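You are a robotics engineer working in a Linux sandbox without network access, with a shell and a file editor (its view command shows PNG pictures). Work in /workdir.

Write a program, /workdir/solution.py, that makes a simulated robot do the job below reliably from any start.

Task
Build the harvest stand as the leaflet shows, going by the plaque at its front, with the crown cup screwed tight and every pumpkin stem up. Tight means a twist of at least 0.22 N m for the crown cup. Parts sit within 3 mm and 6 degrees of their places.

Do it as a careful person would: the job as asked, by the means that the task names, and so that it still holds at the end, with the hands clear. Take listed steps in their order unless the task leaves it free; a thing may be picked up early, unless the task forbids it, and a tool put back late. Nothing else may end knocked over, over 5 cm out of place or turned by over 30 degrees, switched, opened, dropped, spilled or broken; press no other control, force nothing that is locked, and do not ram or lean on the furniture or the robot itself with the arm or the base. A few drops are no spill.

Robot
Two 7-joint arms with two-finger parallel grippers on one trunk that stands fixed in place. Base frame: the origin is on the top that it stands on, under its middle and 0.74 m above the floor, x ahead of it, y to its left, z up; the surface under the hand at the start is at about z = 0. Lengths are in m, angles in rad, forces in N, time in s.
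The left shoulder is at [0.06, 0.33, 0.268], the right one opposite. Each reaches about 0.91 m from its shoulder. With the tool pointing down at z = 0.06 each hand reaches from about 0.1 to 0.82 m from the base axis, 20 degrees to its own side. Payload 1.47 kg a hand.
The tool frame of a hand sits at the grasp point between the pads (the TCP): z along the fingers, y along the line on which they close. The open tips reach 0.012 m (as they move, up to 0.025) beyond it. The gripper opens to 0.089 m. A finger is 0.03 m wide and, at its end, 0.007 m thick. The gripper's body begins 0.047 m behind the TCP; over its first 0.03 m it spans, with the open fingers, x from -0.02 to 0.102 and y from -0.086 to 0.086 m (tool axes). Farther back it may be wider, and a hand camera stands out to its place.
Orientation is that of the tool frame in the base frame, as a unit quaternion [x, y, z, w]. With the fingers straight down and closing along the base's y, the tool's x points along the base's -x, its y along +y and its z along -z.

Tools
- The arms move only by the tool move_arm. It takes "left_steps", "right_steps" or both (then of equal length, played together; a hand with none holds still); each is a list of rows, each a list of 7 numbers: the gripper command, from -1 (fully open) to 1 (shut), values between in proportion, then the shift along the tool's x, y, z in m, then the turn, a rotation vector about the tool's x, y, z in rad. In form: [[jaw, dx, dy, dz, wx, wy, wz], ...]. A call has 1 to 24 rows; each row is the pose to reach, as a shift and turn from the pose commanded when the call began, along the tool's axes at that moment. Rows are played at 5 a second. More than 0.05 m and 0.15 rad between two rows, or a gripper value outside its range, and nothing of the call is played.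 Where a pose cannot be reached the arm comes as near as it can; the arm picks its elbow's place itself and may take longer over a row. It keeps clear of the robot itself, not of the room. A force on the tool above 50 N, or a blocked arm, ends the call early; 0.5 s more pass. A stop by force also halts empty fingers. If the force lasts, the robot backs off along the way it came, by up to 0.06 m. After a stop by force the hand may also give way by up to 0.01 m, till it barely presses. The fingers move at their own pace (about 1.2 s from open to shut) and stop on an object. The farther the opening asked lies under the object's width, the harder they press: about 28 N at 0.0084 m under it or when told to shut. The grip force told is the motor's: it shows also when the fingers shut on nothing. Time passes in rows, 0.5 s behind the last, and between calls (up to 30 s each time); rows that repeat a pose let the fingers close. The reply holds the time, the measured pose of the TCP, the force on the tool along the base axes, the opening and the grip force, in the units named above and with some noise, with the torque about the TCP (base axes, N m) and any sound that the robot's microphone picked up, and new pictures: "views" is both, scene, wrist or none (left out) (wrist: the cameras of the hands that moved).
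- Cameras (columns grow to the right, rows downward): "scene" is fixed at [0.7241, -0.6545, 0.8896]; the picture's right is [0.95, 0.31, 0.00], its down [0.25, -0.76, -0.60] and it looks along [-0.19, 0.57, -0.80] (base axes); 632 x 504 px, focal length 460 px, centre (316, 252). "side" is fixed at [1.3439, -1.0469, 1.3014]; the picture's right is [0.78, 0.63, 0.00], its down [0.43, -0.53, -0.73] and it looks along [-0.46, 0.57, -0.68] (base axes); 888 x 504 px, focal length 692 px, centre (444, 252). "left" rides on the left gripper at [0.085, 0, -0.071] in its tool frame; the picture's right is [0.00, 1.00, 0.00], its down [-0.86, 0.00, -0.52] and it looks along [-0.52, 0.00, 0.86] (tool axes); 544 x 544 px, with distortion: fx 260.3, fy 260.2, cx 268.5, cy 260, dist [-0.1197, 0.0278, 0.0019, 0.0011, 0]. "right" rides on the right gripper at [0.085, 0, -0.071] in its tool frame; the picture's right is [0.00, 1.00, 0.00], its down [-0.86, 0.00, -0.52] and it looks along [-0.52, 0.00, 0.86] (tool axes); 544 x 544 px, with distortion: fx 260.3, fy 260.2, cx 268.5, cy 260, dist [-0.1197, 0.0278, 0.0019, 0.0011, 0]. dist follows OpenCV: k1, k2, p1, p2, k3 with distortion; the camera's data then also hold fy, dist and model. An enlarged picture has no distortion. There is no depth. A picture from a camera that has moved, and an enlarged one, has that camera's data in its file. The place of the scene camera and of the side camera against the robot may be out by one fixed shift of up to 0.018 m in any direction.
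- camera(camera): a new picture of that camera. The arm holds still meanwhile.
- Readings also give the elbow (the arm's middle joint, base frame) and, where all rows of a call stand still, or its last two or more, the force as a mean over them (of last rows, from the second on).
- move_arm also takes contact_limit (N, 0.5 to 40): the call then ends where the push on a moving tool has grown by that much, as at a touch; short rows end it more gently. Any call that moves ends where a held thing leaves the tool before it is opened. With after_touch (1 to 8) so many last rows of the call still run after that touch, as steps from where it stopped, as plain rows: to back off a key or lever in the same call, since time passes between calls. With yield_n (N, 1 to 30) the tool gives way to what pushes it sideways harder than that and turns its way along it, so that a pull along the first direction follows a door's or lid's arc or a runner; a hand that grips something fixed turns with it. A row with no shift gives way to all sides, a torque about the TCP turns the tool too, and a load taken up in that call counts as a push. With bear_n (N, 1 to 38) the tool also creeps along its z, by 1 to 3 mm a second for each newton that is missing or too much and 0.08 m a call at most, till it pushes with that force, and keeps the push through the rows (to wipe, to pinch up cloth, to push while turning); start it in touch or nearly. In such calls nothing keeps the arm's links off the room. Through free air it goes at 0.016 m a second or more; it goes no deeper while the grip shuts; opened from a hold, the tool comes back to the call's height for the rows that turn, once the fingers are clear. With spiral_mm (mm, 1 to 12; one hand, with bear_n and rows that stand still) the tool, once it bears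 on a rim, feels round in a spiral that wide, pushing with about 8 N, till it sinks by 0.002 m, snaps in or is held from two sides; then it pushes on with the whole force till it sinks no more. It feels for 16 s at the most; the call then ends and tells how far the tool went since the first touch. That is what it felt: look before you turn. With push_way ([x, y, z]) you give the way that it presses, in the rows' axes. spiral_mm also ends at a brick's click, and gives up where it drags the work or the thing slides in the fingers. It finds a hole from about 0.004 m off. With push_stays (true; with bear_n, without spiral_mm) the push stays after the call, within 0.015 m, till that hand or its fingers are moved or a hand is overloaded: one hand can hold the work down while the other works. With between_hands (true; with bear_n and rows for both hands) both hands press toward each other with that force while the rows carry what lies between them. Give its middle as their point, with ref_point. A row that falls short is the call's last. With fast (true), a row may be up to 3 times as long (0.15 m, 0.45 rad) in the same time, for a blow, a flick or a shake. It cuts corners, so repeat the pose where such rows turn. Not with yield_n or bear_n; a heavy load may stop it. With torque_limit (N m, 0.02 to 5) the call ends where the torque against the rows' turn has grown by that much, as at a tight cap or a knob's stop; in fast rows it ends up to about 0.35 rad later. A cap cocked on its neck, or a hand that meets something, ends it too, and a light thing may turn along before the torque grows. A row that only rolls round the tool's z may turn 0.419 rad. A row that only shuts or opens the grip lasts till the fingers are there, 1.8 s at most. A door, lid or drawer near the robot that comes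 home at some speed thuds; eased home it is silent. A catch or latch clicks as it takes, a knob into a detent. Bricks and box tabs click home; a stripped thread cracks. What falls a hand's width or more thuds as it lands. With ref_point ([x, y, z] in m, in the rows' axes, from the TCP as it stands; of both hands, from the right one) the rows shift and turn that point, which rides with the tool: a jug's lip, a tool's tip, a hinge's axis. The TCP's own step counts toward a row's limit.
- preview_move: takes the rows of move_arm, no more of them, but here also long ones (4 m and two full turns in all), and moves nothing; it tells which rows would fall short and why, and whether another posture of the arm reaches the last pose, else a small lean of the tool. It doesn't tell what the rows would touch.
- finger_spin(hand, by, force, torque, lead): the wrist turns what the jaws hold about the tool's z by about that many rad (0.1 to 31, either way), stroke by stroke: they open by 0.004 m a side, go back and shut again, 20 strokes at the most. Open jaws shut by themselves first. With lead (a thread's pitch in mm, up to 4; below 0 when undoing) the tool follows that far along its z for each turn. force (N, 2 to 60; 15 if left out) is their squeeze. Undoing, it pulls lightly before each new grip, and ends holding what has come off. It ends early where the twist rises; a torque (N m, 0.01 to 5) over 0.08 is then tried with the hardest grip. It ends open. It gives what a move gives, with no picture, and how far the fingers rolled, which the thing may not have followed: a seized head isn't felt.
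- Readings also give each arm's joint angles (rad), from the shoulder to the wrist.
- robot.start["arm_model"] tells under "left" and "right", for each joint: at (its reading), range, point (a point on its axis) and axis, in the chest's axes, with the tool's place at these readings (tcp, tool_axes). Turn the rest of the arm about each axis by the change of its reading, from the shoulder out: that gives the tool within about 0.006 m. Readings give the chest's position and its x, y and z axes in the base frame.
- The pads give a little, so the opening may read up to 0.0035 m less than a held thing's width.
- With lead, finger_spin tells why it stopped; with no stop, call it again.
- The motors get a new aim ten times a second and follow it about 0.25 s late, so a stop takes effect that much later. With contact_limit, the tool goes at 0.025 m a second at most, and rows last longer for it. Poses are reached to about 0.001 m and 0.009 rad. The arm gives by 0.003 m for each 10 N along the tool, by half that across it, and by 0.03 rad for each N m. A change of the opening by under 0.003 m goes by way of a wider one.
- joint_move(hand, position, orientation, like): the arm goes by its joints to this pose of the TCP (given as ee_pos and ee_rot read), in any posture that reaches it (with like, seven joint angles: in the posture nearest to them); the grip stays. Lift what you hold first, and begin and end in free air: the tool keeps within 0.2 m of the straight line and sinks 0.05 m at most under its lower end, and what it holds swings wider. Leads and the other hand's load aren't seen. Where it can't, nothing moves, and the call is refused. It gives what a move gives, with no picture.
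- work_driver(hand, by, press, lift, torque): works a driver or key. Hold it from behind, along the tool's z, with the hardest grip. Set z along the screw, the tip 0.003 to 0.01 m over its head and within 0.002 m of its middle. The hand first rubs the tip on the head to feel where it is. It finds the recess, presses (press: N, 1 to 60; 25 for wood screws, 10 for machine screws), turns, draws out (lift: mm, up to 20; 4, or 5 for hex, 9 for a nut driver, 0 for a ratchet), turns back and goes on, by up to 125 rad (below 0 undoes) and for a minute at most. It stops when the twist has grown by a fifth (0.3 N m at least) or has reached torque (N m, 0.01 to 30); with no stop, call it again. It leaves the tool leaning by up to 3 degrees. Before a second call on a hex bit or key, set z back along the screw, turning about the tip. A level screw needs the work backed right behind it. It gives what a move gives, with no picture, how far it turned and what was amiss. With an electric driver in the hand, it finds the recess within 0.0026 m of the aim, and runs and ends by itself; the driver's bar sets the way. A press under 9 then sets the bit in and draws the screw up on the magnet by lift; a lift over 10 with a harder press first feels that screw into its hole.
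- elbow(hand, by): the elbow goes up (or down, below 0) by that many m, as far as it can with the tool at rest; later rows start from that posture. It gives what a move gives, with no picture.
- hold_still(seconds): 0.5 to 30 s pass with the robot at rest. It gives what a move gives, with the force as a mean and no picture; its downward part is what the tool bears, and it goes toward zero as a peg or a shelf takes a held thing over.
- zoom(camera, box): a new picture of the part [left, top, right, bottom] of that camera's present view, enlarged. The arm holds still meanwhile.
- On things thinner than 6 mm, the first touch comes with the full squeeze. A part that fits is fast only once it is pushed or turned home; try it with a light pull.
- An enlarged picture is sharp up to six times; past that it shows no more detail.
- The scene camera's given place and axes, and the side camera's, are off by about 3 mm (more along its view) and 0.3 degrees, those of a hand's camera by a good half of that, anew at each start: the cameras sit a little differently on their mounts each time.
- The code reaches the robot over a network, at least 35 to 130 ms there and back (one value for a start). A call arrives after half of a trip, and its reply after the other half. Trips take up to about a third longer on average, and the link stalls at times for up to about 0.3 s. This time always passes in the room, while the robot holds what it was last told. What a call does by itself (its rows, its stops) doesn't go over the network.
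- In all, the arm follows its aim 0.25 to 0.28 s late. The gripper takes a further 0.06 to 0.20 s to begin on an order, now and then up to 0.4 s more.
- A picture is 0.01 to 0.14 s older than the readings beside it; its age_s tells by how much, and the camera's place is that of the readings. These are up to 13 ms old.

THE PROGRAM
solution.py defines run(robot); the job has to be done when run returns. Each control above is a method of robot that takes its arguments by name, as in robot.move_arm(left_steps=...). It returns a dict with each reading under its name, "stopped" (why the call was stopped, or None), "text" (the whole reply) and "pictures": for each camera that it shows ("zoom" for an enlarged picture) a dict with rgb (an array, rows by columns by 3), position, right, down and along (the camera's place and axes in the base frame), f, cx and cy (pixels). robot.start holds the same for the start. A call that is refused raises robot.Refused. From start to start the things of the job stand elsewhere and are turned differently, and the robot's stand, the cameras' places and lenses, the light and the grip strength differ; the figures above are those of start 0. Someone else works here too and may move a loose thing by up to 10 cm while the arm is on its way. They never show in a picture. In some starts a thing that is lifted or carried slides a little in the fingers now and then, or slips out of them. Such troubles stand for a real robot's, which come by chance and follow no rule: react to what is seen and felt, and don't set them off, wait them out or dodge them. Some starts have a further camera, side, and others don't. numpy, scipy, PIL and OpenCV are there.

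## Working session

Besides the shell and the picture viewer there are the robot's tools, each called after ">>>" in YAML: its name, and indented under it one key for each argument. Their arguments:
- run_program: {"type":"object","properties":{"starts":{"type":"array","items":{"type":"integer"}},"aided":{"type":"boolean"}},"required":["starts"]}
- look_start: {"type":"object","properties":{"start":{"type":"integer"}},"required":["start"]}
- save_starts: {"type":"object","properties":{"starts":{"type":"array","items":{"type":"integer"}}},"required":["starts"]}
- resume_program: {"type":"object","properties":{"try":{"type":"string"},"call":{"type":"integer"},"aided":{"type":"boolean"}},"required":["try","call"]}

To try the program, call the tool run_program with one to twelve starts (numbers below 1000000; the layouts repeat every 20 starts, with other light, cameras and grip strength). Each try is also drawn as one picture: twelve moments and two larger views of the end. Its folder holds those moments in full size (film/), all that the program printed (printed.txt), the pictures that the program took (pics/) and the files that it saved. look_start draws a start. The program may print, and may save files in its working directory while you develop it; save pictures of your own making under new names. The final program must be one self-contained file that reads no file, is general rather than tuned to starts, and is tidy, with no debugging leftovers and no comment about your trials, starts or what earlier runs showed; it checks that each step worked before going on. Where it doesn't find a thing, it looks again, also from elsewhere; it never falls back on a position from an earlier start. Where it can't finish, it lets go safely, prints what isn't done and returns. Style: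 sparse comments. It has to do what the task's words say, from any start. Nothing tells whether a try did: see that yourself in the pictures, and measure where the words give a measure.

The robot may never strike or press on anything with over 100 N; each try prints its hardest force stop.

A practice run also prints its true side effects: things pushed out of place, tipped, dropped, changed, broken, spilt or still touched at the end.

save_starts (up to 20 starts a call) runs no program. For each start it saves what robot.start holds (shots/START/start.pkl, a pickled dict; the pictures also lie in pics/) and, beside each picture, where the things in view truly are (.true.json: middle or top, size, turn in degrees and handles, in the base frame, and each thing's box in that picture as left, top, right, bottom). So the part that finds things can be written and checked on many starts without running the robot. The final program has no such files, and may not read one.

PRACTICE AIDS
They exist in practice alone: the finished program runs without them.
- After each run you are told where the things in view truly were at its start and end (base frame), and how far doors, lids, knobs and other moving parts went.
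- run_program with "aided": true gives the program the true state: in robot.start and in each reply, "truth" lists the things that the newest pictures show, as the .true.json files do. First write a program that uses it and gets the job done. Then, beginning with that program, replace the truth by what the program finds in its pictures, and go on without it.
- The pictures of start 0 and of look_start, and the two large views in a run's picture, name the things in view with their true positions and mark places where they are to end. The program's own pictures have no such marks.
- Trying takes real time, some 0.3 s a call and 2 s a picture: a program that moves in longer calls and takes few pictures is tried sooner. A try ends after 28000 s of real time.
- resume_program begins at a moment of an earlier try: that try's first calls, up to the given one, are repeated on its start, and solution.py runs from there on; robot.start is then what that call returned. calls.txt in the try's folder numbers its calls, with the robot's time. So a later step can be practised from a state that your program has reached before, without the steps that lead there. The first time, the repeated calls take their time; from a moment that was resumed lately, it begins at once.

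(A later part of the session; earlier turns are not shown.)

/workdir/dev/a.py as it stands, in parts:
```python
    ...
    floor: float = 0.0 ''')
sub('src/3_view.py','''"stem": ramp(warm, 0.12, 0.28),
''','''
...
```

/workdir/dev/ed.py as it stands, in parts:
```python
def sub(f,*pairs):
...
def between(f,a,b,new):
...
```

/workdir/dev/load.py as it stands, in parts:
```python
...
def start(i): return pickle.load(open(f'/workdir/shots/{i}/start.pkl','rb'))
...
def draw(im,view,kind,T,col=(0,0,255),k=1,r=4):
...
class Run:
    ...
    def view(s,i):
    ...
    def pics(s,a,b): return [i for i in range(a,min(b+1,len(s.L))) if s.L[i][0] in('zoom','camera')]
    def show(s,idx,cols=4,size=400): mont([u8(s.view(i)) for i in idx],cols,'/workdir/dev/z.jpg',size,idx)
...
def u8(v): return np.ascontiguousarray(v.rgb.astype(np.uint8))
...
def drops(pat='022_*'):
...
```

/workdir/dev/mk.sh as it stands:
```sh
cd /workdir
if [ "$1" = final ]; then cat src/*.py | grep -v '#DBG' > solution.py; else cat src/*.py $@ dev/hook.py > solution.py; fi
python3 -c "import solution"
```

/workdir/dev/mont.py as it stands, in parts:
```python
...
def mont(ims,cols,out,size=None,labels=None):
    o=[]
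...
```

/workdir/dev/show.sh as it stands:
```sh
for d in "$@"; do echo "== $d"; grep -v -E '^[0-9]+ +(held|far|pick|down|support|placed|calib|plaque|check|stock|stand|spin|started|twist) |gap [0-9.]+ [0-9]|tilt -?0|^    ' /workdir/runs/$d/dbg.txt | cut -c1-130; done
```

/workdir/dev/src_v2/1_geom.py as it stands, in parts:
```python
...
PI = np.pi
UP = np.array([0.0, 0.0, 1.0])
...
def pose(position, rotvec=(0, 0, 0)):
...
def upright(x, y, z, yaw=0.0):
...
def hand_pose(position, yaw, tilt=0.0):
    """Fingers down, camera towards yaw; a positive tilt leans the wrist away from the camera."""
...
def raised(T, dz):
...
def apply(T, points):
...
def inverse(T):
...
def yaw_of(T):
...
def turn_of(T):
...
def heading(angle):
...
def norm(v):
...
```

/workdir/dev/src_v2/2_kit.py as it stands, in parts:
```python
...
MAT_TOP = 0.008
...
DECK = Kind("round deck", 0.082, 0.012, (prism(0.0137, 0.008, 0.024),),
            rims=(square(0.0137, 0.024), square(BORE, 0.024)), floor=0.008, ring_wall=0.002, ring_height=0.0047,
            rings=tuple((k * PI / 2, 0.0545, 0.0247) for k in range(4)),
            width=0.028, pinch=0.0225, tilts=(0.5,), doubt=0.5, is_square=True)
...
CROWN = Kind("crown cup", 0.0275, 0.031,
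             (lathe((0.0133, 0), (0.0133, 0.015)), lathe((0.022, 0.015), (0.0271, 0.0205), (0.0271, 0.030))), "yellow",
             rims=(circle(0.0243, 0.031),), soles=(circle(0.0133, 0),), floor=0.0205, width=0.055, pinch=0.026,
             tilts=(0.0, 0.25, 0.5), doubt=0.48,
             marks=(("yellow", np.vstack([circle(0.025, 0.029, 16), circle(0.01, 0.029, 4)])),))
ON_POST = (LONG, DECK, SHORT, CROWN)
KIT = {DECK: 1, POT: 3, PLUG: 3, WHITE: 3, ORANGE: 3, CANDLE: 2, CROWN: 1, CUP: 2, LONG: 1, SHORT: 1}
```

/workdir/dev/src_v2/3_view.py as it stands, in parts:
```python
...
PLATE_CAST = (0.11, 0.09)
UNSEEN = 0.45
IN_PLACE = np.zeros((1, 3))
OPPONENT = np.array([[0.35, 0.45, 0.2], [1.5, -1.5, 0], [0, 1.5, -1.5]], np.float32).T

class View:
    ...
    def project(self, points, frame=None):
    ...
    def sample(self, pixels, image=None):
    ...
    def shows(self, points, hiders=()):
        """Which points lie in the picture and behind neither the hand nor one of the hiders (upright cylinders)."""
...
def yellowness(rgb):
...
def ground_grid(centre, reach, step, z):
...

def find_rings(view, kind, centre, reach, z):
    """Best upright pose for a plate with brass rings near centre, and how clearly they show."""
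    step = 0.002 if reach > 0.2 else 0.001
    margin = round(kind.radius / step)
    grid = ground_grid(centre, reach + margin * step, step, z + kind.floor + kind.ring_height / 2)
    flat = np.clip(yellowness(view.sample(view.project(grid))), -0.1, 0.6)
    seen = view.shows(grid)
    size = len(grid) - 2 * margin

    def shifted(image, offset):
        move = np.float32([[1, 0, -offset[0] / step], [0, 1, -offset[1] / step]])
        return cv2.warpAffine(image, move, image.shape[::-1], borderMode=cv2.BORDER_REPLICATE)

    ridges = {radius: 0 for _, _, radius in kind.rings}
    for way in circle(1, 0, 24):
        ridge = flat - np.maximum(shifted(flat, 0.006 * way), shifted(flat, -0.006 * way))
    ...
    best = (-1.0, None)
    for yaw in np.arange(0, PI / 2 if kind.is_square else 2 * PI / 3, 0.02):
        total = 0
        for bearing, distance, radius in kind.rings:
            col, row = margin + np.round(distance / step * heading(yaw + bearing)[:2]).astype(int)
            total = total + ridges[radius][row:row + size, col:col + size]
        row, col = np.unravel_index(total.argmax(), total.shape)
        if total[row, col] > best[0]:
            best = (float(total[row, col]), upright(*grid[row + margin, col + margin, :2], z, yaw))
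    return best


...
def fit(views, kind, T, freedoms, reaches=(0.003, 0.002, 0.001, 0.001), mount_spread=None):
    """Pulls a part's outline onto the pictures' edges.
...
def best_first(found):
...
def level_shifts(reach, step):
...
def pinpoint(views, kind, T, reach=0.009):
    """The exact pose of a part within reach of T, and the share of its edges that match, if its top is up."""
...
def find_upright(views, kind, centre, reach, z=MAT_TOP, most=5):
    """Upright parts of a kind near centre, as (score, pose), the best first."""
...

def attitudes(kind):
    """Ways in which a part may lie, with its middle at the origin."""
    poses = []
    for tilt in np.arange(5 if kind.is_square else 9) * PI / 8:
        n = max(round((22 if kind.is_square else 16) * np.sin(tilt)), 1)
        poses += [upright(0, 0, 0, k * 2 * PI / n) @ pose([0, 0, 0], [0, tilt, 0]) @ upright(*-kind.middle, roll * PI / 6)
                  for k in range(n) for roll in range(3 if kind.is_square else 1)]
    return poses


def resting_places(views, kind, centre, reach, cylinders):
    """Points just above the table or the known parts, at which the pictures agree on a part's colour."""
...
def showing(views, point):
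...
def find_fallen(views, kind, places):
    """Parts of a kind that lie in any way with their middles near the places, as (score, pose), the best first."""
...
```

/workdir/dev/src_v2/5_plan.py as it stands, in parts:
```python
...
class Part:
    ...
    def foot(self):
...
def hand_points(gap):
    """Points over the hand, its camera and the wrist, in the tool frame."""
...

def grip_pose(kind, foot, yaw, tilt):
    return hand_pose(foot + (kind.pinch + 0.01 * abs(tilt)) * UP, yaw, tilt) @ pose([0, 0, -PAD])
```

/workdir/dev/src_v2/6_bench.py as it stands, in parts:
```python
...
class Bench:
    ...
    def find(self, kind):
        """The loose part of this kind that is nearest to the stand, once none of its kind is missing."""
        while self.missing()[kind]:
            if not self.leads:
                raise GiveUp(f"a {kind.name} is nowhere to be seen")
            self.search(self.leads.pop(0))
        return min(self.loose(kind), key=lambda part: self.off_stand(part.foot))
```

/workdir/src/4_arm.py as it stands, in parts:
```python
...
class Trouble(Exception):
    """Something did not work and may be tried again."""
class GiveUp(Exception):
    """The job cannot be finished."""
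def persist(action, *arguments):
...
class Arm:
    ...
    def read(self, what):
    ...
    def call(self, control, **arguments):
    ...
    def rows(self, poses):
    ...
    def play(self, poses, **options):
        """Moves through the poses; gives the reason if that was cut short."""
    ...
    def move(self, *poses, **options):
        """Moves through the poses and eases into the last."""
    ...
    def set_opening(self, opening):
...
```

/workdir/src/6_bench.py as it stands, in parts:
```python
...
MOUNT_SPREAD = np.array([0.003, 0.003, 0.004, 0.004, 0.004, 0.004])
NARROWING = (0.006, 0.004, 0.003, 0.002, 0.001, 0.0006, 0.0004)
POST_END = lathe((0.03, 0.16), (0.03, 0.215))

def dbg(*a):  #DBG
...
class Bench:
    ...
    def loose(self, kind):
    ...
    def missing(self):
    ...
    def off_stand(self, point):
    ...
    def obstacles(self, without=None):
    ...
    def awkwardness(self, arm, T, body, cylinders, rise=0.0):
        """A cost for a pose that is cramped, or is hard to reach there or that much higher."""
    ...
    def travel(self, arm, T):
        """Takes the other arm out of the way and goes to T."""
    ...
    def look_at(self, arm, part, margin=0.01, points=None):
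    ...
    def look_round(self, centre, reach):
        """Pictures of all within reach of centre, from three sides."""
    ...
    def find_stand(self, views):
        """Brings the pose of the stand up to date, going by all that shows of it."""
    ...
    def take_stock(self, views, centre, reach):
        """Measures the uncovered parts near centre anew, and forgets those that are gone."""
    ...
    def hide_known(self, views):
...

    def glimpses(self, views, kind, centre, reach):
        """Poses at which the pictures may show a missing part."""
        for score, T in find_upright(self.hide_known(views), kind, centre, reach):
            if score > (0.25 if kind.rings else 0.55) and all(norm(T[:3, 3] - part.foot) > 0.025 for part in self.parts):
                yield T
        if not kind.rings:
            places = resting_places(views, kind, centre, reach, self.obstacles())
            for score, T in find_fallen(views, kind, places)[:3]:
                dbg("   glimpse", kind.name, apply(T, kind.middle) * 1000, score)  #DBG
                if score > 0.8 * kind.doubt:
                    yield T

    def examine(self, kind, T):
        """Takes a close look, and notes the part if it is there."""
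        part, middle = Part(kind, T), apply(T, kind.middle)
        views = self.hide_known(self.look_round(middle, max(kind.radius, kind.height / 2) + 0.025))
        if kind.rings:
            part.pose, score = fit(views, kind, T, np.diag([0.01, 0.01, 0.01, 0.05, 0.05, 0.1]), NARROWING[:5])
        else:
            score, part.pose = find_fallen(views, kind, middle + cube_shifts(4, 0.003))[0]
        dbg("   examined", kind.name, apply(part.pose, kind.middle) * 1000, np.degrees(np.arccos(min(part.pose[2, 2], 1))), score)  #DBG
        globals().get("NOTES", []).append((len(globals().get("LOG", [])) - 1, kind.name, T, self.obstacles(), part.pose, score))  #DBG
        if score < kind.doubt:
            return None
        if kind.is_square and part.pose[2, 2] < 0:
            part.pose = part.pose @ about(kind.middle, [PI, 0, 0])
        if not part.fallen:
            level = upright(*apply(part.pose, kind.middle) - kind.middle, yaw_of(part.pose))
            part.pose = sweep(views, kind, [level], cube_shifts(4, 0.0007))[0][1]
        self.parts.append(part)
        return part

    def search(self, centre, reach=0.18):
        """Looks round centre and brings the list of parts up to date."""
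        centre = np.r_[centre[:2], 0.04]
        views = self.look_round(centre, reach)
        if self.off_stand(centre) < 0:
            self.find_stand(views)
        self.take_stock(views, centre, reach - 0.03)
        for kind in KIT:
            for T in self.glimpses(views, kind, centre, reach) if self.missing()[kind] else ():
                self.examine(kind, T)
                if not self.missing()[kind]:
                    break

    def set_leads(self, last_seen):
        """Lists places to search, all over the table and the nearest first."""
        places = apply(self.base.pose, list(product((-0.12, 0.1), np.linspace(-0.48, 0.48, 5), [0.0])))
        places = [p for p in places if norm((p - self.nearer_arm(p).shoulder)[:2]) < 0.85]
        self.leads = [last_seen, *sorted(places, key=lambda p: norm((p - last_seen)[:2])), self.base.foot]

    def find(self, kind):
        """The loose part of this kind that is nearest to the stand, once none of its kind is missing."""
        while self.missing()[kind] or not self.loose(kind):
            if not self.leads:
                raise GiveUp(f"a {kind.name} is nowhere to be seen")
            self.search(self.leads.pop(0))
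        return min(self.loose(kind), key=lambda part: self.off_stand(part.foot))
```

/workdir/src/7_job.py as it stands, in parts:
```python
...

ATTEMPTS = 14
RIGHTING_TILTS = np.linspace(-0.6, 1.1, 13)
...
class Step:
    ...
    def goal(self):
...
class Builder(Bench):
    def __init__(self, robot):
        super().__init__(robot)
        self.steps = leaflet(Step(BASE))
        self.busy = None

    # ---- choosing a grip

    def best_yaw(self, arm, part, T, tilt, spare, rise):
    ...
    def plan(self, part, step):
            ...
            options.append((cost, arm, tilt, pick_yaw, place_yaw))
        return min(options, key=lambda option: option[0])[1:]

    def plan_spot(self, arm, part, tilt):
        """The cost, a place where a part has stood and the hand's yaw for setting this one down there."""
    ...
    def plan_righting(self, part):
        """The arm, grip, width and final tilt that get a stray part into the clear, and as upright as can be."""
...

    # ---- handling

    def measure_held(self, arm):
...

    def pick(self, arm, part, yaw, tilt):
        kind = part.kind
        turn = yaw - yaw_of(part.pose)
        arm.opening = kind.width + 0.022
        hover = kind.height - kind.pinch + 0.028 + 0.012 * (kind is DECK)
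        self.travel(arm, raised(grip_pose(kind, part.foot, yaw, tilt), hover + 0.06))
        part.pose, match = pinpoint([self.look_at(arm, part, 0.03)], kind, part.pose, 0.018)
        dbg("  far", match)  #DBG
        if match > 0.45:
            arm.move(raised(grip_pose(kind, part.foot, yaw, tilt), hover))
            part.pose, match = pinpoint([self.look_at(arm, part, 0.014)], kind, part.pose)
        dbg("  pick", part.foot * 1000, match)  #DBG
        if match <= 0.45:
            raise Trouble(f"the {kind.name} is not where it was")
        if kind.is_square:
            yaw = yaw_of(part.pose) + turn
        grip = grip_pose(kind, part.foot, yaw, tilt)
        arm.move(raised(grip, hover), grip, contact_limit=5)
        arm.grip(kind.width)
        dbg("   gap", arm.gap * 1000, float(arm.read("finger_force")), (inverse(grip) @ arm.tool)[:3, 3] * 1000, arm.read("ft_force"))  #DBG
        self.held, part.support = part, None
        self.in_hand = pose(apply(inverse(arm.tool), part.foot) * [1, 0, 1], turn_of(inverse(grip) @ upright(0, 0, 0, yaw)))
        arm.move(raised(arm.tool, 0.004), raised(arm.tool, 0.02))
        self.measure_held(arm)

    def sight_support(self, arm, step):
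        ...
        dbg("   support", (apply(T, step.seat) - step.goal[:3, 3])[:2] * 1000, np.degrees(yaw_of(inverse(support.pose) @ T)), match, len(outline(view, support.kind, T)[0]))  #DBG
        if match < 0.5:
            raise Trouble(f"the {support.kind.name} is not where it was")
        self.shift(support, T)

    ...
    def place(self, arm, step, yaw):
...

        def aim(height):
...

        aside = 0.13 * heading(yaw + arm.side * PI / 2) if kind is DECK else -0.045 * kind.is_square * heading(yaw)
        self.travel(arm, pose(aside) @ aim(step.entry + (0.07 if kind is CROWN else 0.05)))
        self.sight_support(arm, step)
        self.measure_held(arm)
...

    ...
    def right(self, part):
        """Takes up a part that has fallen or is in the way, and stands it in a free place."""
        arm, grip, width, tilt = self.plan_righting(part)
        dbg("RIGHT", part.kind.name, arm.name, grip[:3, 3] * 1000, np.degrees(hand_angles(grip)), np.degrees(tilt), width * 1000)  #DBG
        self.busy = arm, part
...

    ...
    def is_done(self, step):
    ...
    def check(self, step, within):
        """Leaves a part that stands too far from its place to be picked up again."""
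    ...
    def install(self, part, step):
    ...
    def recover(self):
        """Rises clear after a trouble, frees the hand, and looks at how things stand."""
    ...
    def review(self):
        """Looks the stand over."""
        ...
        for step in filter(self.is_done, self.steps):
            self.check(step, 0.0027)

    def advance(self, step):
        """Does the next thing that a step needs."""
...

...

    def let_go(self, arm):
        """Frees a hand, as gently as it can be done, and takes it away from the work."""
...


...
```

```bash
cd /workdir && awk '$1>=285' runs/026_start31/dbg.txt | grep -v -E 'stock|check' | cut -c1-120 | head -50; sh dev/show.sh 026_start21 026_start37 026_start29; grep -B3 -A3 'stand base is not' runs/026_start{21,37}/dbg.txt | cut -c1-140
```

```text
288   far 0.99
290   pick [349.9, 364.11, 8.0] 0.98
292    gap 36.0 27.8 [0.51, 0.33, -0.39] [1.1, -0.9, 0.4]
294    held [-0.7, 0.85, -0.47] [0.69, -0.03, 0.27] 1.0 36.0
299    support [1.34, -1.18] -0.53 0.86 72
300    held [4.32, 0.06, 0.29] [-0.14, -2.8, 0.13] 0.91 36.0
303    held [-0.07, -0.16, 0.72] [-0.19, 0.22, -0.13] 0.9 36.0
308    down [-0.23, -0.13, 168.34] [0.0, 0.0, 0.9]
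309    spiral [0.57, 1.47, 87.84] None
310    down [0.57, 0.77, 0.34] [-2.6, 0.3, -0.3]
313    placed 1.0
325    stand [0.0, 0.0, 0.0] 0.0 0.42
325    stand [-1.2, 0.0, 0.0] 0.29 0.38
325 round deck left tilt 0.5 [-90.02, -1.12]
332   far 0.96
334   pick [407.35, 224.26, 8.0] 0.95
336    gap 27.6 28.3 [0.47, -0.35, -1.87] [-0.9, 0.8, 2.4]
338    held [-0.3, -0.0, -0.22] [0.05, -0.04, 0.02] 0.89 27.6
340 TROUBLE the left hand is empty
357    examined round deck [462.95, 161.76, 34.48] 10.29 0.93
357    glimpse candle cup [511.1, 270.99, 62.0] 0.28
357    glimpse candle cup [526.1, 214.49, 18.0] 0.25
357    glimpse candle cup [513.6, 342.99, 70.0] 0.19
357 round deck left tilt 0.5 [44.45, -1.12]
360   far 0.36
360   pick [461.69, 162.41, 21.78] 0.36
360 TROUBLE the round deck is not where it was
379    examined round deck [462.96, 161.62, 34.77] 10.29 0.84
379    glimpse candle cup [510.69, 270.41, 62.0] 0.28
379    glimpse candle cup [525.69, 214.41, 18.0] 0.26
379    glimpse candle cup [537.19, 216.41, 43.0] 0.22
379 round deck left tilt 0.5 [44.47, -1.12]
382   far 0.38
382   pick [461.9, 162.7, 22.07] 0.38
382 TROUBLE the round deck is not where it was
401    examined round deck [463.09, 161.68, 34.68] 10.26 0.9
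401    glimpse candle cup [502.4, 333.7, 54.0] 0.35
401    glimpse candle cup [511.4, 271.7, 62.0] 0.28
401    glimpse candle cup [525.9, 214.7, 17.5] 0.26
401 round deck left tilt 0.5 [44.43, -1.12]
403   far 0.36
403   pick [461.86, 162.53, 21.98] 0.36
403 TROUBLE the round deck is not where it was
422    examined round deck [462.99, 161.77, 34.41] 10.26 0.93
422    glimpse candle cup [510.86, 271.03, 62.0] 0.27
422    glimpse candle cup [525.86, 214.53, 18.0] 0.25
422    glimpse candle cup [497.36, 338.53, 72.5] 0.18
422 round deck left tilt 0.5 [44.45, -1.12]
425   far 0.38
425   pick [461.77, 162.33, 21.71] 0.38
== 026_start21
65 missing []
212 TROUBLE the white pumpkin is not where it was
228    examined white pumpkin [650.91, -252.22, 26.4] 2.86 0.58
359    spiral [-0.15, -0.3, 0.38] stopped in row 3 (left hand): it sank and bears again, or is held from two sides; the commanded 
615 TROUBLE the stand base is not where it was
621    set down [399.82, 167.31, 8.0] [220.0, 28.64] [2.29, 0.06, 0.02] [0.8, 0.0, 0.1]
630    examined crown cup [401.1, 168.27, 21.04] 3.55 0.9
== 026_start37
67 missing []
319    spiral [-0.12, -1.4, 96.09] None
356    spiral [-0.22, -0.25, -0.71] stopped in row 3 (right hand): it sank and bears again, or is held from two sides; the command
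369 TROUBLE the candle cup is not where it was
390    examined candle cup [281.77, 69.68, 18.0] 0.0 1.05
598 TROUBLE the stand base is not where it was
604    set down [400.15, 166.41, 8.0] [220.0, 28.5] [-1.85, 0.14, 0.24] [0.1, 0.0, -0.4]
612    examined crown cup [398.78, 166.61, 21.76] 0.0 0.94
== 026_start29
68 missing []
352    spiral [0.61, 0.58, 87.68] None
553    spiral [-1.35, 0.38, -0.84] None
runs/026_start21/dbg.txt-608    gap 52.0 28.3 [-0.48, 1.48, -2.96] [-1.3, -0.1, 0.9]
runs/026_start21/dbg.txt-610    held [-0.6, -0.06, -0.0] [-0.0, 0.0, 0.0] 0.78 52.0
runs/026_start21/dbg.txt-615    support [0.0, 0.0] 0.0 0.0 0
runs/026_start21/dbg.txt:615 TROUBLE the stand base is not where it was
runs/026_start21/dbg.txt-621    set down [399.82, 167.31, 8.0] [220.0, 28.64] [2.29, 0.06, 0.02] [0.8, 0.0, 0.1]
runs/026_start21/dbg.txt-630    examined crown cup [401.1, 168.27, 21.04] 3.55 0.9
runs/026_start21/dbg.txt-640    stand [0.0, 0.0, 0.0] 0.0 0.33
--
runs/026_start37/dbg.txt-590    gap 53.3 28.2 [-0.58, -0.38, 0.63] [0.0, 0.4, 0.0]
runs/026_start37/dbg.txt-592    held [0.12, -0.09, -0.0] [0.0, -0.0, 0.0] 0.76 53.3
runs/026_start37/dbg.txt-598    support [0.0, 0.0] -0.0 0.0 0
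runs/026_start37/dbg.txt:598 TROUBLE the stand base is not where it was
runs/026_start37/dbg.txt-604    set down [400.15, 166.41, 8.0] [220.0, 28.5] [-1.85, 0.14, 0.24] [0.1, 0.0, -0.4]
runs/026_start37/dbg.txt-612    examined crown cup [398.78, 166.61, 21.76] 0.0 0.94
runs/026_start37/dbg.txt-622    stand [0.0, 0.0, 0.0] 0.0 0.33
```

View /workdir/runs/026_start31/film.png

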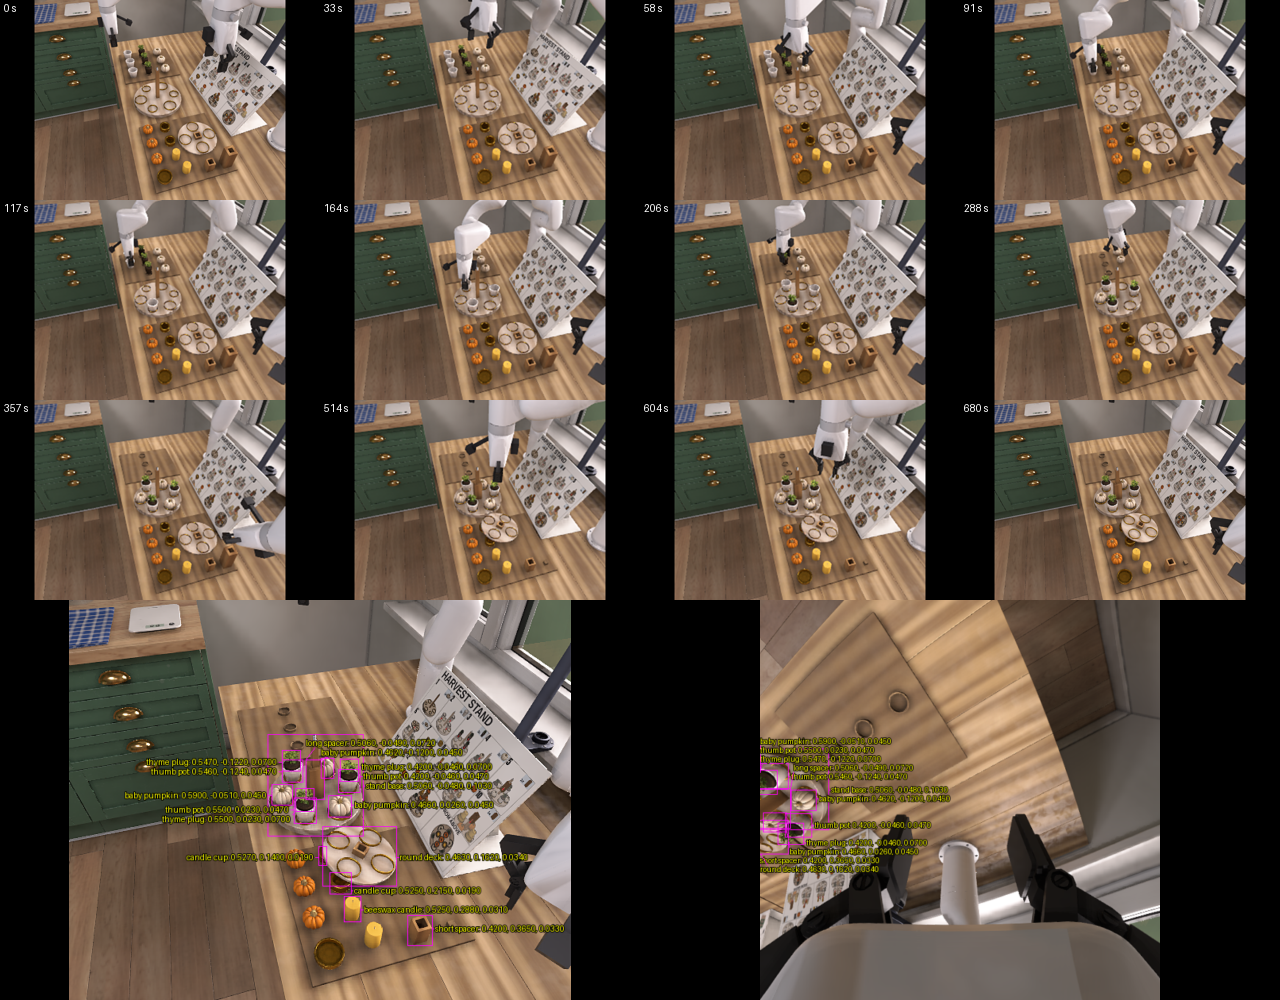

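```bash
cd /workdir && python3 - <<'E'
import glob,re,collections,numpy as np
d=collections.defaultdict(list)
for f in glob.glob('runs/02[3-6]*/dbg.txt'):
    n=0
    for l in open(f):
        m=re.match(r'\d+ ([a-z ]+) (left|right) tilt (\S+)',l)
        if m: cur=(m[1]+('*' if n else ''),float(m[3]))
        if 'twist' in l:n=1
        m=re.match(r'\d+ +support \[.*?\] \S+ (\S+) (\d+)',l)
        if m and '025_start7' not in f:d[cur].append((int(m[2]),float(m[1])))
for k,v in sorted(d.items()):
    v=np.array(v);print(k,len(v),v.min(0),np.median(v,0))
E
python3 -c "
import pickle,glob
for f in glob.glob('/workdir/runs/022*/drops.pkl'): print(f[14:-10],[e['idx'] for e in pickle.load(open(f,'rb')) if e['kind']=='round deck'])"
```

```text
('candle', -0.13) 1 [277.     0.86] [277.     0.86]
('candle', 0.0) 20 [219.     0.55] [237.     0.81]
('candle', 0.48) 5 [164.     0.56] [167.     0.82]
('candle cup', -0.13) 5 [180.     0.91] [187.     0.95]
('candle cup', 0.0) 21 [125.     0.88] [462.     0.92]
('crown cup', 0.0) 11 [18.    0.84] [20.    0.94]
('crown cup', 0.5) 3 [0. 0.] [0. 0.]
('long spacer', 0.7) 14 [16.    0.82] [89.    0.87]
('orange pumpkin', -0.13) 1 [295.     0.91] [295.     0.91]
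('orange pumpkin', 0.0) 27 [101.     0.76] [119.    0.9]
('orange pumpkin*', 0.0) 14 [163.     0.88] [165.     0.93]
('orange pumpkin*', 0.17) 1 [142.     0.91] [142.     0.91]
('round deck', 0.5) 13 [55.    0.79] [58.    0.89]
('short spacer', 0.0) 8 [86.    0.74] [108.      0.865]
('short spacer', 0.5) 1 [108.     0.86] [108.     0.86]
('short spacer', 0.7) 8 [0. 0.] [0. 0.]
('thumb pot', -0.13) 1 [582.     0.81] [582.     0.81]
('thumb pot', 0.0) 46 [187.    0.8] [305.      0.915]
('thumb pot', 0.17) 3 [600.     0.82] [665.     0.82]
('thumb pot', 0.48) 6 [408.     0.81] [415.5    0.87]
('thyme plug', 0.0) 47 [154.     0.83] [162.    0.9]
('thyme plug', 0.17) 3 [125.     0.86] [126.     0.86]
('thyme plug', 0.33) 2 [109.     0.83] [110.     0.84]
('white pumpkin', -0.26) 40 [87.    0.57] [101.      0.865]
('white pumpkin', 0.0) 15 [210.     0.63] [226.     0.86]
('white pumpkin', 0.33) 1 [352.     0.93] [352.     0.93]
022_start4 []
022_start3 []
022_start5 []
022_start7 []
022_start6 []
022_start2 []
022_start9 []
022_start0 []
```

```bash
cd /workdir/dev && grep -E 'support .* 0\.5[0-9]? [0-9]+$' ../runs/02[3-6]*/dbg.txt | cut -c8-100; grep -A8 'long spacer.*tilt' ../runs/026*/dbg.txt | grep support | cut -c8-100; python3 - <<'E'
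from load import *
import re
R=Run('026_start21');S=Run('026_start28')
i=[int(l.split()[0]) for l in open('/workdir/runs/026_start28/dbg.txt') if ' support ' in l][-2]
mont([u8(R.view(615)),u8(R.view(610)),u8(S.view(i)),u8(S.view(i+1))],4,'/workdir/dev/z.jpg',300,[615,610,i,i+1])
E
```

```text
/023_start16/dbg.txt:220    support [-0.11, -0.33] 0.03 0.57 102
/023_start17/dbg.txt:476    support [1.84, -0.6] 0.0 0.56 240
/025_start17/dbg.txt:1109    support [0.29, -0.42] 0.0 0.56 164
/026_start29/dbg.txt:477    support [0.7, -1.05] 0.0 0.55 247
/026_start30/dbg.txt:224    support [0.3, 0.36] -0.12 0.59 97
/026_start21/dbg.txt-350    support [0.44, 0.11] 0.07 0.88 93
/026_start28/dbg.txt-319    support [0.64, -0.34] -0.1 0.93 96
/026_start29/dbg.txt-346    support [0.44, 0.06] 0.18 0.87 100
/026_start30/dbg.txt-325    support [-0.61, -0.1] 0.18 0.87 97
/026_start31/dbg.txt-299    support [1.34, -1.18] -0.53 0.86 72
/026_start37/dbg.txt-308    support [0.46, -0.8] 0.26 0.85 105
```

View /workdir/dev/z.jpg

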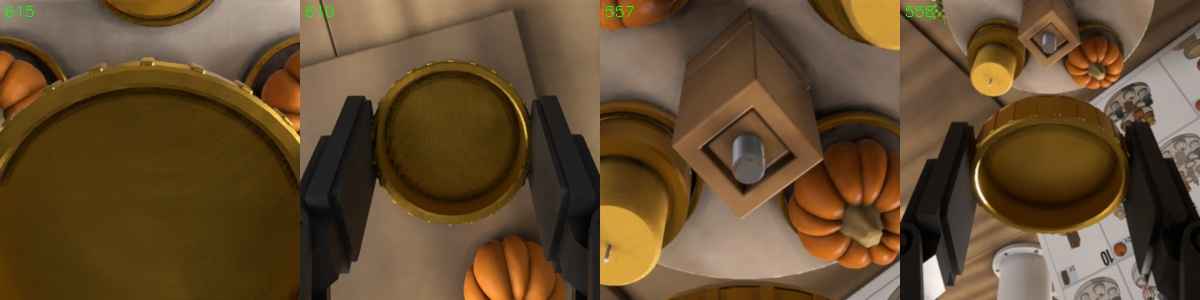

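```bash
cd /workdir && cat > /tmp/e.py <<'E'
import sys;sys.path.insert(0,'/workdir/dev')
from ed import *
sub('src/3_view.py','''def find_rings(view, kind, centre, reach, z):
    """Best upright pose for a plate with brass rings near centre, and how clearly they show."""
    step = 0.002 if reach > 0.2 else 0.001
    margin = round(kind.radius / step)
    grid = ground_grid(centre, reach + margin * step, step, z + kind.floor + kind.ring_height / 2)
    flat = np.clip(yellowness(view.sample(view.project(grid))), -0.1, 0.6)
    seen = view.shows(grid)
''','''def find_rings(view, kind, centre, reach, z, tilt=(0, 0, 0)):
    """How clearly the brass rings of a plate with that tilt show near centre, and its best pose."""
    step = 0.002 if reach > 0.2 or any(tilt) else 0.001
    margin = round(kind.radius / step)
    plane = pose([*centre[:2], z], tilt)
    grid = ground_grid([0, 0], reach + margin * step, step, kind.floor + kind.ring_height / 2)
    flat = np.clip(yellowness(view.sample(view.project(apply(plane, grid)))), -0.1, 0.6)
    seen = view.shows(apply(plane, grid))
''','''upright(*grid[row + margin, col + margin, :2], z, yaw))''','''plane @ upright(*grid[row + margin, col + margin, :2], 0, yaw))''',
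'''def attitudes(kind):''','''def find_askew(views, kind, centre, reach):
    """The likeliest pose of a plate that may rest on other things, after the share of its edges that match."""
    tilts = [tilt for tilt in level_shifts(0.5, 0.25) if norm(tilt) < 0.6]
    found = []
    for view in views:
        guesses = best_first(find_rings(view, kind, centre, reach, z, tilt)
                             for tilt, z in product(tilts, MAT_TOP + np.arange(-1, 4) * 0.035))
        for _, T in guesses[:5]:
            for some in ([view], [view], views):
                T, match = fit(some, kind, T, np.diag([0.01, 0.01, 0.02, 0.15, 0.15, 0.1]), NARROWING[:5])
            found.append((match, T))
    return best_first(found)[0]


def attitudes(kind):''','UNSEEN = 0.45\n','UNSEEN = 0.45\nNARROWING = (0.006, 0.004, 0.003, 0.002, 0.001, 0.0006, 0.0004)\n')
sub('src/6_bench.py','NARROWING = (0.006, 0.004, 0.003, 0.002, 0.001, 0.0006, 0.0004)\n','')
sub('src/7_job.py','''        aside = 0.13 * heading(yaw + arm.side * PI / 2) if kind is DECK else -0.045 * kind.is_square * heading(yaw)
        self.travel(arm, pose(aside) @ aim(step.entry + (0.07 if kind is CROWN else 0.05)))
''','''        aside = 0.13 * heading(yaw + arm.side * PI / 2) if kind is DECK else -0.045 * heading(yaw)
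        self.travel(arm, pose(aside * (kind in ON_POST)) @ aim(step.entry + 0.05))
''','''        if kind.is_square:
            arm.move(aim(''','''        if kind in ON_POST:
            arm.move(aim(''','        if match < 0.5:\n','        if match < 0.42:\n')
E
python3 /tmp/e.py; cd dev; python3 - <<'E'
from load import *
for d,i,c in (('025_start7',635,(.46,-.04)),('026_start31',350,(.44,.16)),('025_start7',669,(.46,.1))):
    R=Run(d);idx=R.pics(i-30,i)[-3:];views=[R.view(k) for k in idx];t=time.time()
    s,T=find_askew(views,DECK,np.array(c),.18);print(d,idx,s,T[:3,3]*1000,np.degrees(np.arccos(T[2,2])),time.time()-t)
    if i==635: mont([draw(u8(v),v,DECK,T) for v in views],3,'/workdir/dev/z.jpg',420,idx)
E
```

```text
025_start7 [631, 633, 635] 0.8904170393943787 [519.87  30.55  46.94] 35.67590085432036 18.54646873474121
026_start31 [346, 348, 350] 0.899276852607727 [465.26 161.87  22.28] 10.516991831603086 16.456960201263428
025_start7 [665, 667, 669] 0.8423832058906555 [520.22  30.45  47.59] 35.666482752306244 16.28918981552124
```

View /workdir/dev/z.jpg

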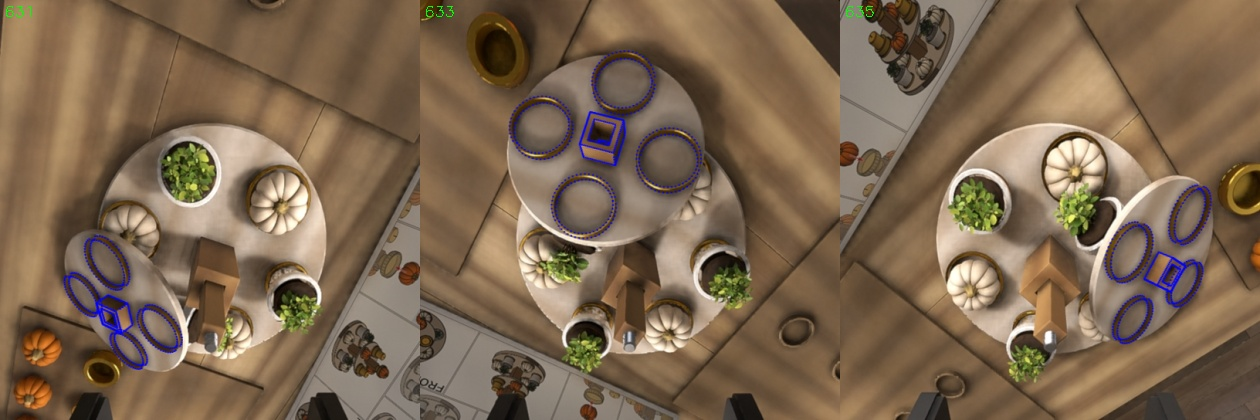

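```bash
cd /workdir && cat > /tmp/e.py <<'E'
import sys;sys.path.insert(0,'/workdir/dev')
from ed import *
sub('src/3_view.py','for some in ([view], [view], views):','for some in ([view], [view], showing(views, apply(T, 0.025 * UP))):')
between('src/6_bench.py','    def glimpses','    def examine','''    def glimpses(self, views, kind, centre, reach):
        """Poses at which the pictures may show a missing part."""
        self.hide_known(views)
        if kind.rings:
            found = [find_askew(views, kind, centre, reach)]
        else:
            for score, T in find_upright(views, kind, centre, reach):
                if score > 0.55 and all(norm(T[:3, 3] - part.foot) > 0.025 for part in self.parts):
                    yield T
            found = find_fallen(views, kind, resting_places(views, kind, centre, reach, self.obstacles()))[:3]
        [dbg("   glimpse", kind.name, apply(T, kind.middle) * 1000, score) for score, T in found]  #DBG
        yield from (T for score, T in found if score > 0.8 * kind.doubt)

''')
sub('src/6_bench.py','        if not part.fallen:\n            level','        if not part.fallen and not kind.rings:\n            level')
between('src/6_bench.py','    def search','    def set_leads','''    def seek(self, views, kind, centre, reach):
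        for T in self.glimpses(views, kind, centre, reach) if self.missing()[kind] else ():
            self.examine(kind, T)
            if not self.missing()[kind]:
                break

    def search(self, centre, reach=0.18):
        """Looks round centre and brings the list of parts up to date, beginning with the deck as it may hide others."""
        centre = np.r_[centre[:2], 0.04]
        views = self.look_round(centre, reach)
        self.seek(views, DECK, centre, reach)
        if self.off_stand(centre) < 0:
            self.find_stand(views)
        self.take_stock(views, centre, reach - 0.03)
        for kind in KIT:
            if kind is not DECK:
                self.seek(views, kind, centre, reach)

''')
between('src/7_job.py','    def pick(','        arm.move(raised(arm.tool, 0.004)','''    def pick(self, arm, part, yaw, tilt):
        kind, turn = part.kind, yaw - yaw_of(part.pose)
        hold = grip_pose(kind, 0 * UP, turn, tilt)
        hover = kind.height - kind.pinch + 0.028 + 0.012 * (kind is DECK)
        arm.opening = kind.width + 0.022
        self.travel(arm, raised(part.pose @ hold, hover + 0.06))
        part.pose, match = pinpoint([self.look_at(arm, part, 0.03)], kind, part.pose, 0.018)
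        dbg("  far", match)  #DBG
        if match > 0.45:
            arm.move(raised(part.pose @ hold, hover))
            part.pose, match = pinpoint([self.look_at(arm, part, 0.014)], kind, part.pose)
        dbg("  pick", part.foot * 1000, match)  #DBG
        if match <= 0.45:
            raise Trouble(f"the {kind.name} is not where it was")
        arm.move(raised(part.pose @ hold, hover), part.pose @ hold, contact_limit=5)
        arm.grip(kind.width)
        dbg("   gap", arm.gap * 1000, float(arm.read("finger_force")), (inverse(part.pose @ hold) @ arm.tool)[:3, 3] * 1000, arm.read("ft_force"))  #DBG
        self.held, part.support = part, None
        self.in_hand = pose(apply(inverse(arm.tool), part.foot) * [1, 0, 1], -turn_of(hand_pose(UP, 0.0, tilt)))
''')
sub('src/7_job.py','''    # ---- handling
''','''    def plan_levelling(self, deck):
        """Likewise for the deck, which can be held by its hub alone."""
        body = hand_points(DECK.width + 0.014)
        tall = [c for c in self.obstacles(deck) if c[4] > deck.foot[2] + 0.012]
        options = []
        for arm, tilt in product(self.arms, (-0.4, 0.0, 0.5)):
            end_cost = self.plan_spot(arm, deck, tilt)[0]
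            for quarter in range(4):
                grip = deck.pose @ grip_pose(DECK, 0 * UP, quarter * PI / 2, tilt)
                cost = end_cost + self.awkwardness(arm, grip, body, tall, 0.1) + 10 * grip[2, 2]
                options.append((cost, arm, grip, DECK.width, tilt))
        return cheapest(options)[1:]

    # ---- handling
''','self.plan_righting(part)\n','self.plan_levelling(part) if part.kind is DECK else self.plan_righting(part)\n',
'        self.busy = None\n\n    # ---- choosing','        self.busy = None\n        self.reviewed = False\n\n    # ---- choosing',
'''            self.check(step, 0.0027)
''','''            self.check(step, 0.0027)
        self.reviewed = True
''')
s=open('/workdir/src/7_job.py').read().replace('min(options, key=lambda option: option[0])','cheapest(options)');open('/workdir/src/7_job.py','w').write(s)
sub('src/5_plan.py','def grip_pose(','''def cheapest(options):
    return min(options, key=lambda option: option[0])


def grip_pose(''')
between('src/7_job.py','    def advance','    def let_go','''    def strays(self, wanted):
        """Loose parts that have to be cleared away before the work can go on."""
        def in_the_way(part):
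            if part.kind is DECK:
                return self.off_stand(part.foot) < 0.07
            seats = [step.goal[:3, 3] for step in self.steps if step.kind is part.kind and step.support]
            seated = any(norm(seat - part.foot) < 0.012 for seat in seats)
            return self.off_stand(part.foot) < 0 and part.kind is not wanted and not seated

        return [part for kind in KIT for part in self.loose(kind) if part.fallen or in_the_way(part)]

    def advance(self, step):
        """Does the next thing that a step needs."""
        part = None if self.strays(step.kind) else self.find(step.kind)
        strays = self.strays(step.kind)
        self.reviewed = False
        if strays:
            self.right(max(strays, key=lambda stray: (stray.kind is DECK, stray.foot[2])))
        elif part and step is self.next_step():
            self.install(part, step)
        self.busy = None

    def next_step(self):
        return next((step for step in self.steps if not self.is_done(step)), self.steps[-1])

    def work_through(self):
        """Does the steps in their order, looking the stand over before the deck covers it and at the end."""
        while True:
            step = self.next_step()
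            step.tries += 1
            if step.tries > ATTEMPTS:
                raise GiveUp(f"the {step.kind.name} could not be set in its place")
            try:
                if self.busy:
                    self.recover()
                elif not self.reviewed and (step.kind is DECK or self.is_done(step)):
                    self.review()
                elif self.is_done(step):
                    return
                else:
                    self.advance(step)
            except Trouble as trouble:
                print(f"{trouble}; trying again")
                dbg("TROUBLE", str(trouble))  #DBG

    def build(self):
        persist(self.survey)
        self.steps[0].under.part = self.base
        for kind in KIT:
            persist(self.find, kind)
        self.work_through()

''')
sub('src/6_bench.py','while self.missing()[kind] or not self.loose(kind):','while self.missing()[kind]:','key=lambda part: self.off_stand(part.foot))','key=lambda part: self.off_stand(part.foot), default=None)')
sub('src/7_job.py','ATTEMPTS = 14','ATTEMPTS = 16')
E
python3 /tmp/e.py; cd dev; python3 - <<'E'
from load import *
for tilt in (0,.5,-.26,.7):
    g=grip_pose(DECK,np.array([.3,.1,0]),.7,tilt)
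    a=pose([0,0,0],turn_of(inverse(g)@upright(0,0,0,.7)));b=pose([0,0,0],-turn_of(hand_pose(UP,0.,tilt)));print(abs(a-b).max())
E
```

```text
2.4492935982947064e-16
3.186669159825166e-17
2.4688570148784535e-16
2.6294795251315853e-16
```

```bash
cd /workdir && cat > dev/job4.py <<'E'


NOTES=[]
_real=run
def run(robot):
    import pickle
    rng=np.random.default_rng(int(robot.start['pictures']['scene']['rgb'].sum())%10000)
    swing,place=Arm.swing,Builder.place;st={'n':-1};left=dict(DROP)
    def place2(s,arm,step,yaw):
        st['n']=0 if rng.random()<left.get(step.kind.name,0) else -1
        if st['n']==0:left[step.kind.name]-=1
        try:place(s,arm,step,yaw)
        finally:st['n']=-1
    def swing2(arm,T):
        if arm.loaded and st['n']==0:
            st['n']=-1
            way=between(arm.tool,T,8);n=rng.integers(1,6);rows=arm.rows(way)
            for r in list(rows.values())[0][n:]:r[0]=-1
            dbg('DROP',B.held.kind.name,n)
            arm.loaded=False;arm.call('move_arm',fast=True,**rows);arm.play([arm.tool]*2);arm.loaded=True
            arm.call('hold_still',seconds=.5)
        swing(arm,T)
    lower=Builder.lower;low=dict(LOW)
    def lower2(s,arm,step,seated):
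        if rng.random()<low.get(step.kind.name,0):
            low[step.kind.name]=0;dbg('DROP low',step.kind.name);o=arm.opening
            arm.set_opening(step.kind.width+.012);arm.play([raised(arm.tool,.06)]);arm.opening=o
            raise Trouble('the hand is empty')
        lower(s,arm,step,seated)
    Arm.swing,Builder.place,Builder.lower=swing2,place2,lower2
    import builtins
    globals()['print']=lambda *a,**k:builtins.print(*a,**k) if 'trying again' not in str(a[0]) else None
    try:_real(robot)
    finally:pickle.dump(NOTES,open('notes.pkl','wb'))
DROP={'round deck':2}
LOW={'thyme plug':.2,'long spacer':.4,'round deck':.4,'candle':.3,'short spacer':.4,'crown cup':.4,'orange pumpkin':.15,'candle cup':.15}
E
sh dev/mk.sh dev/job4.py
```

```text
(no output)
```

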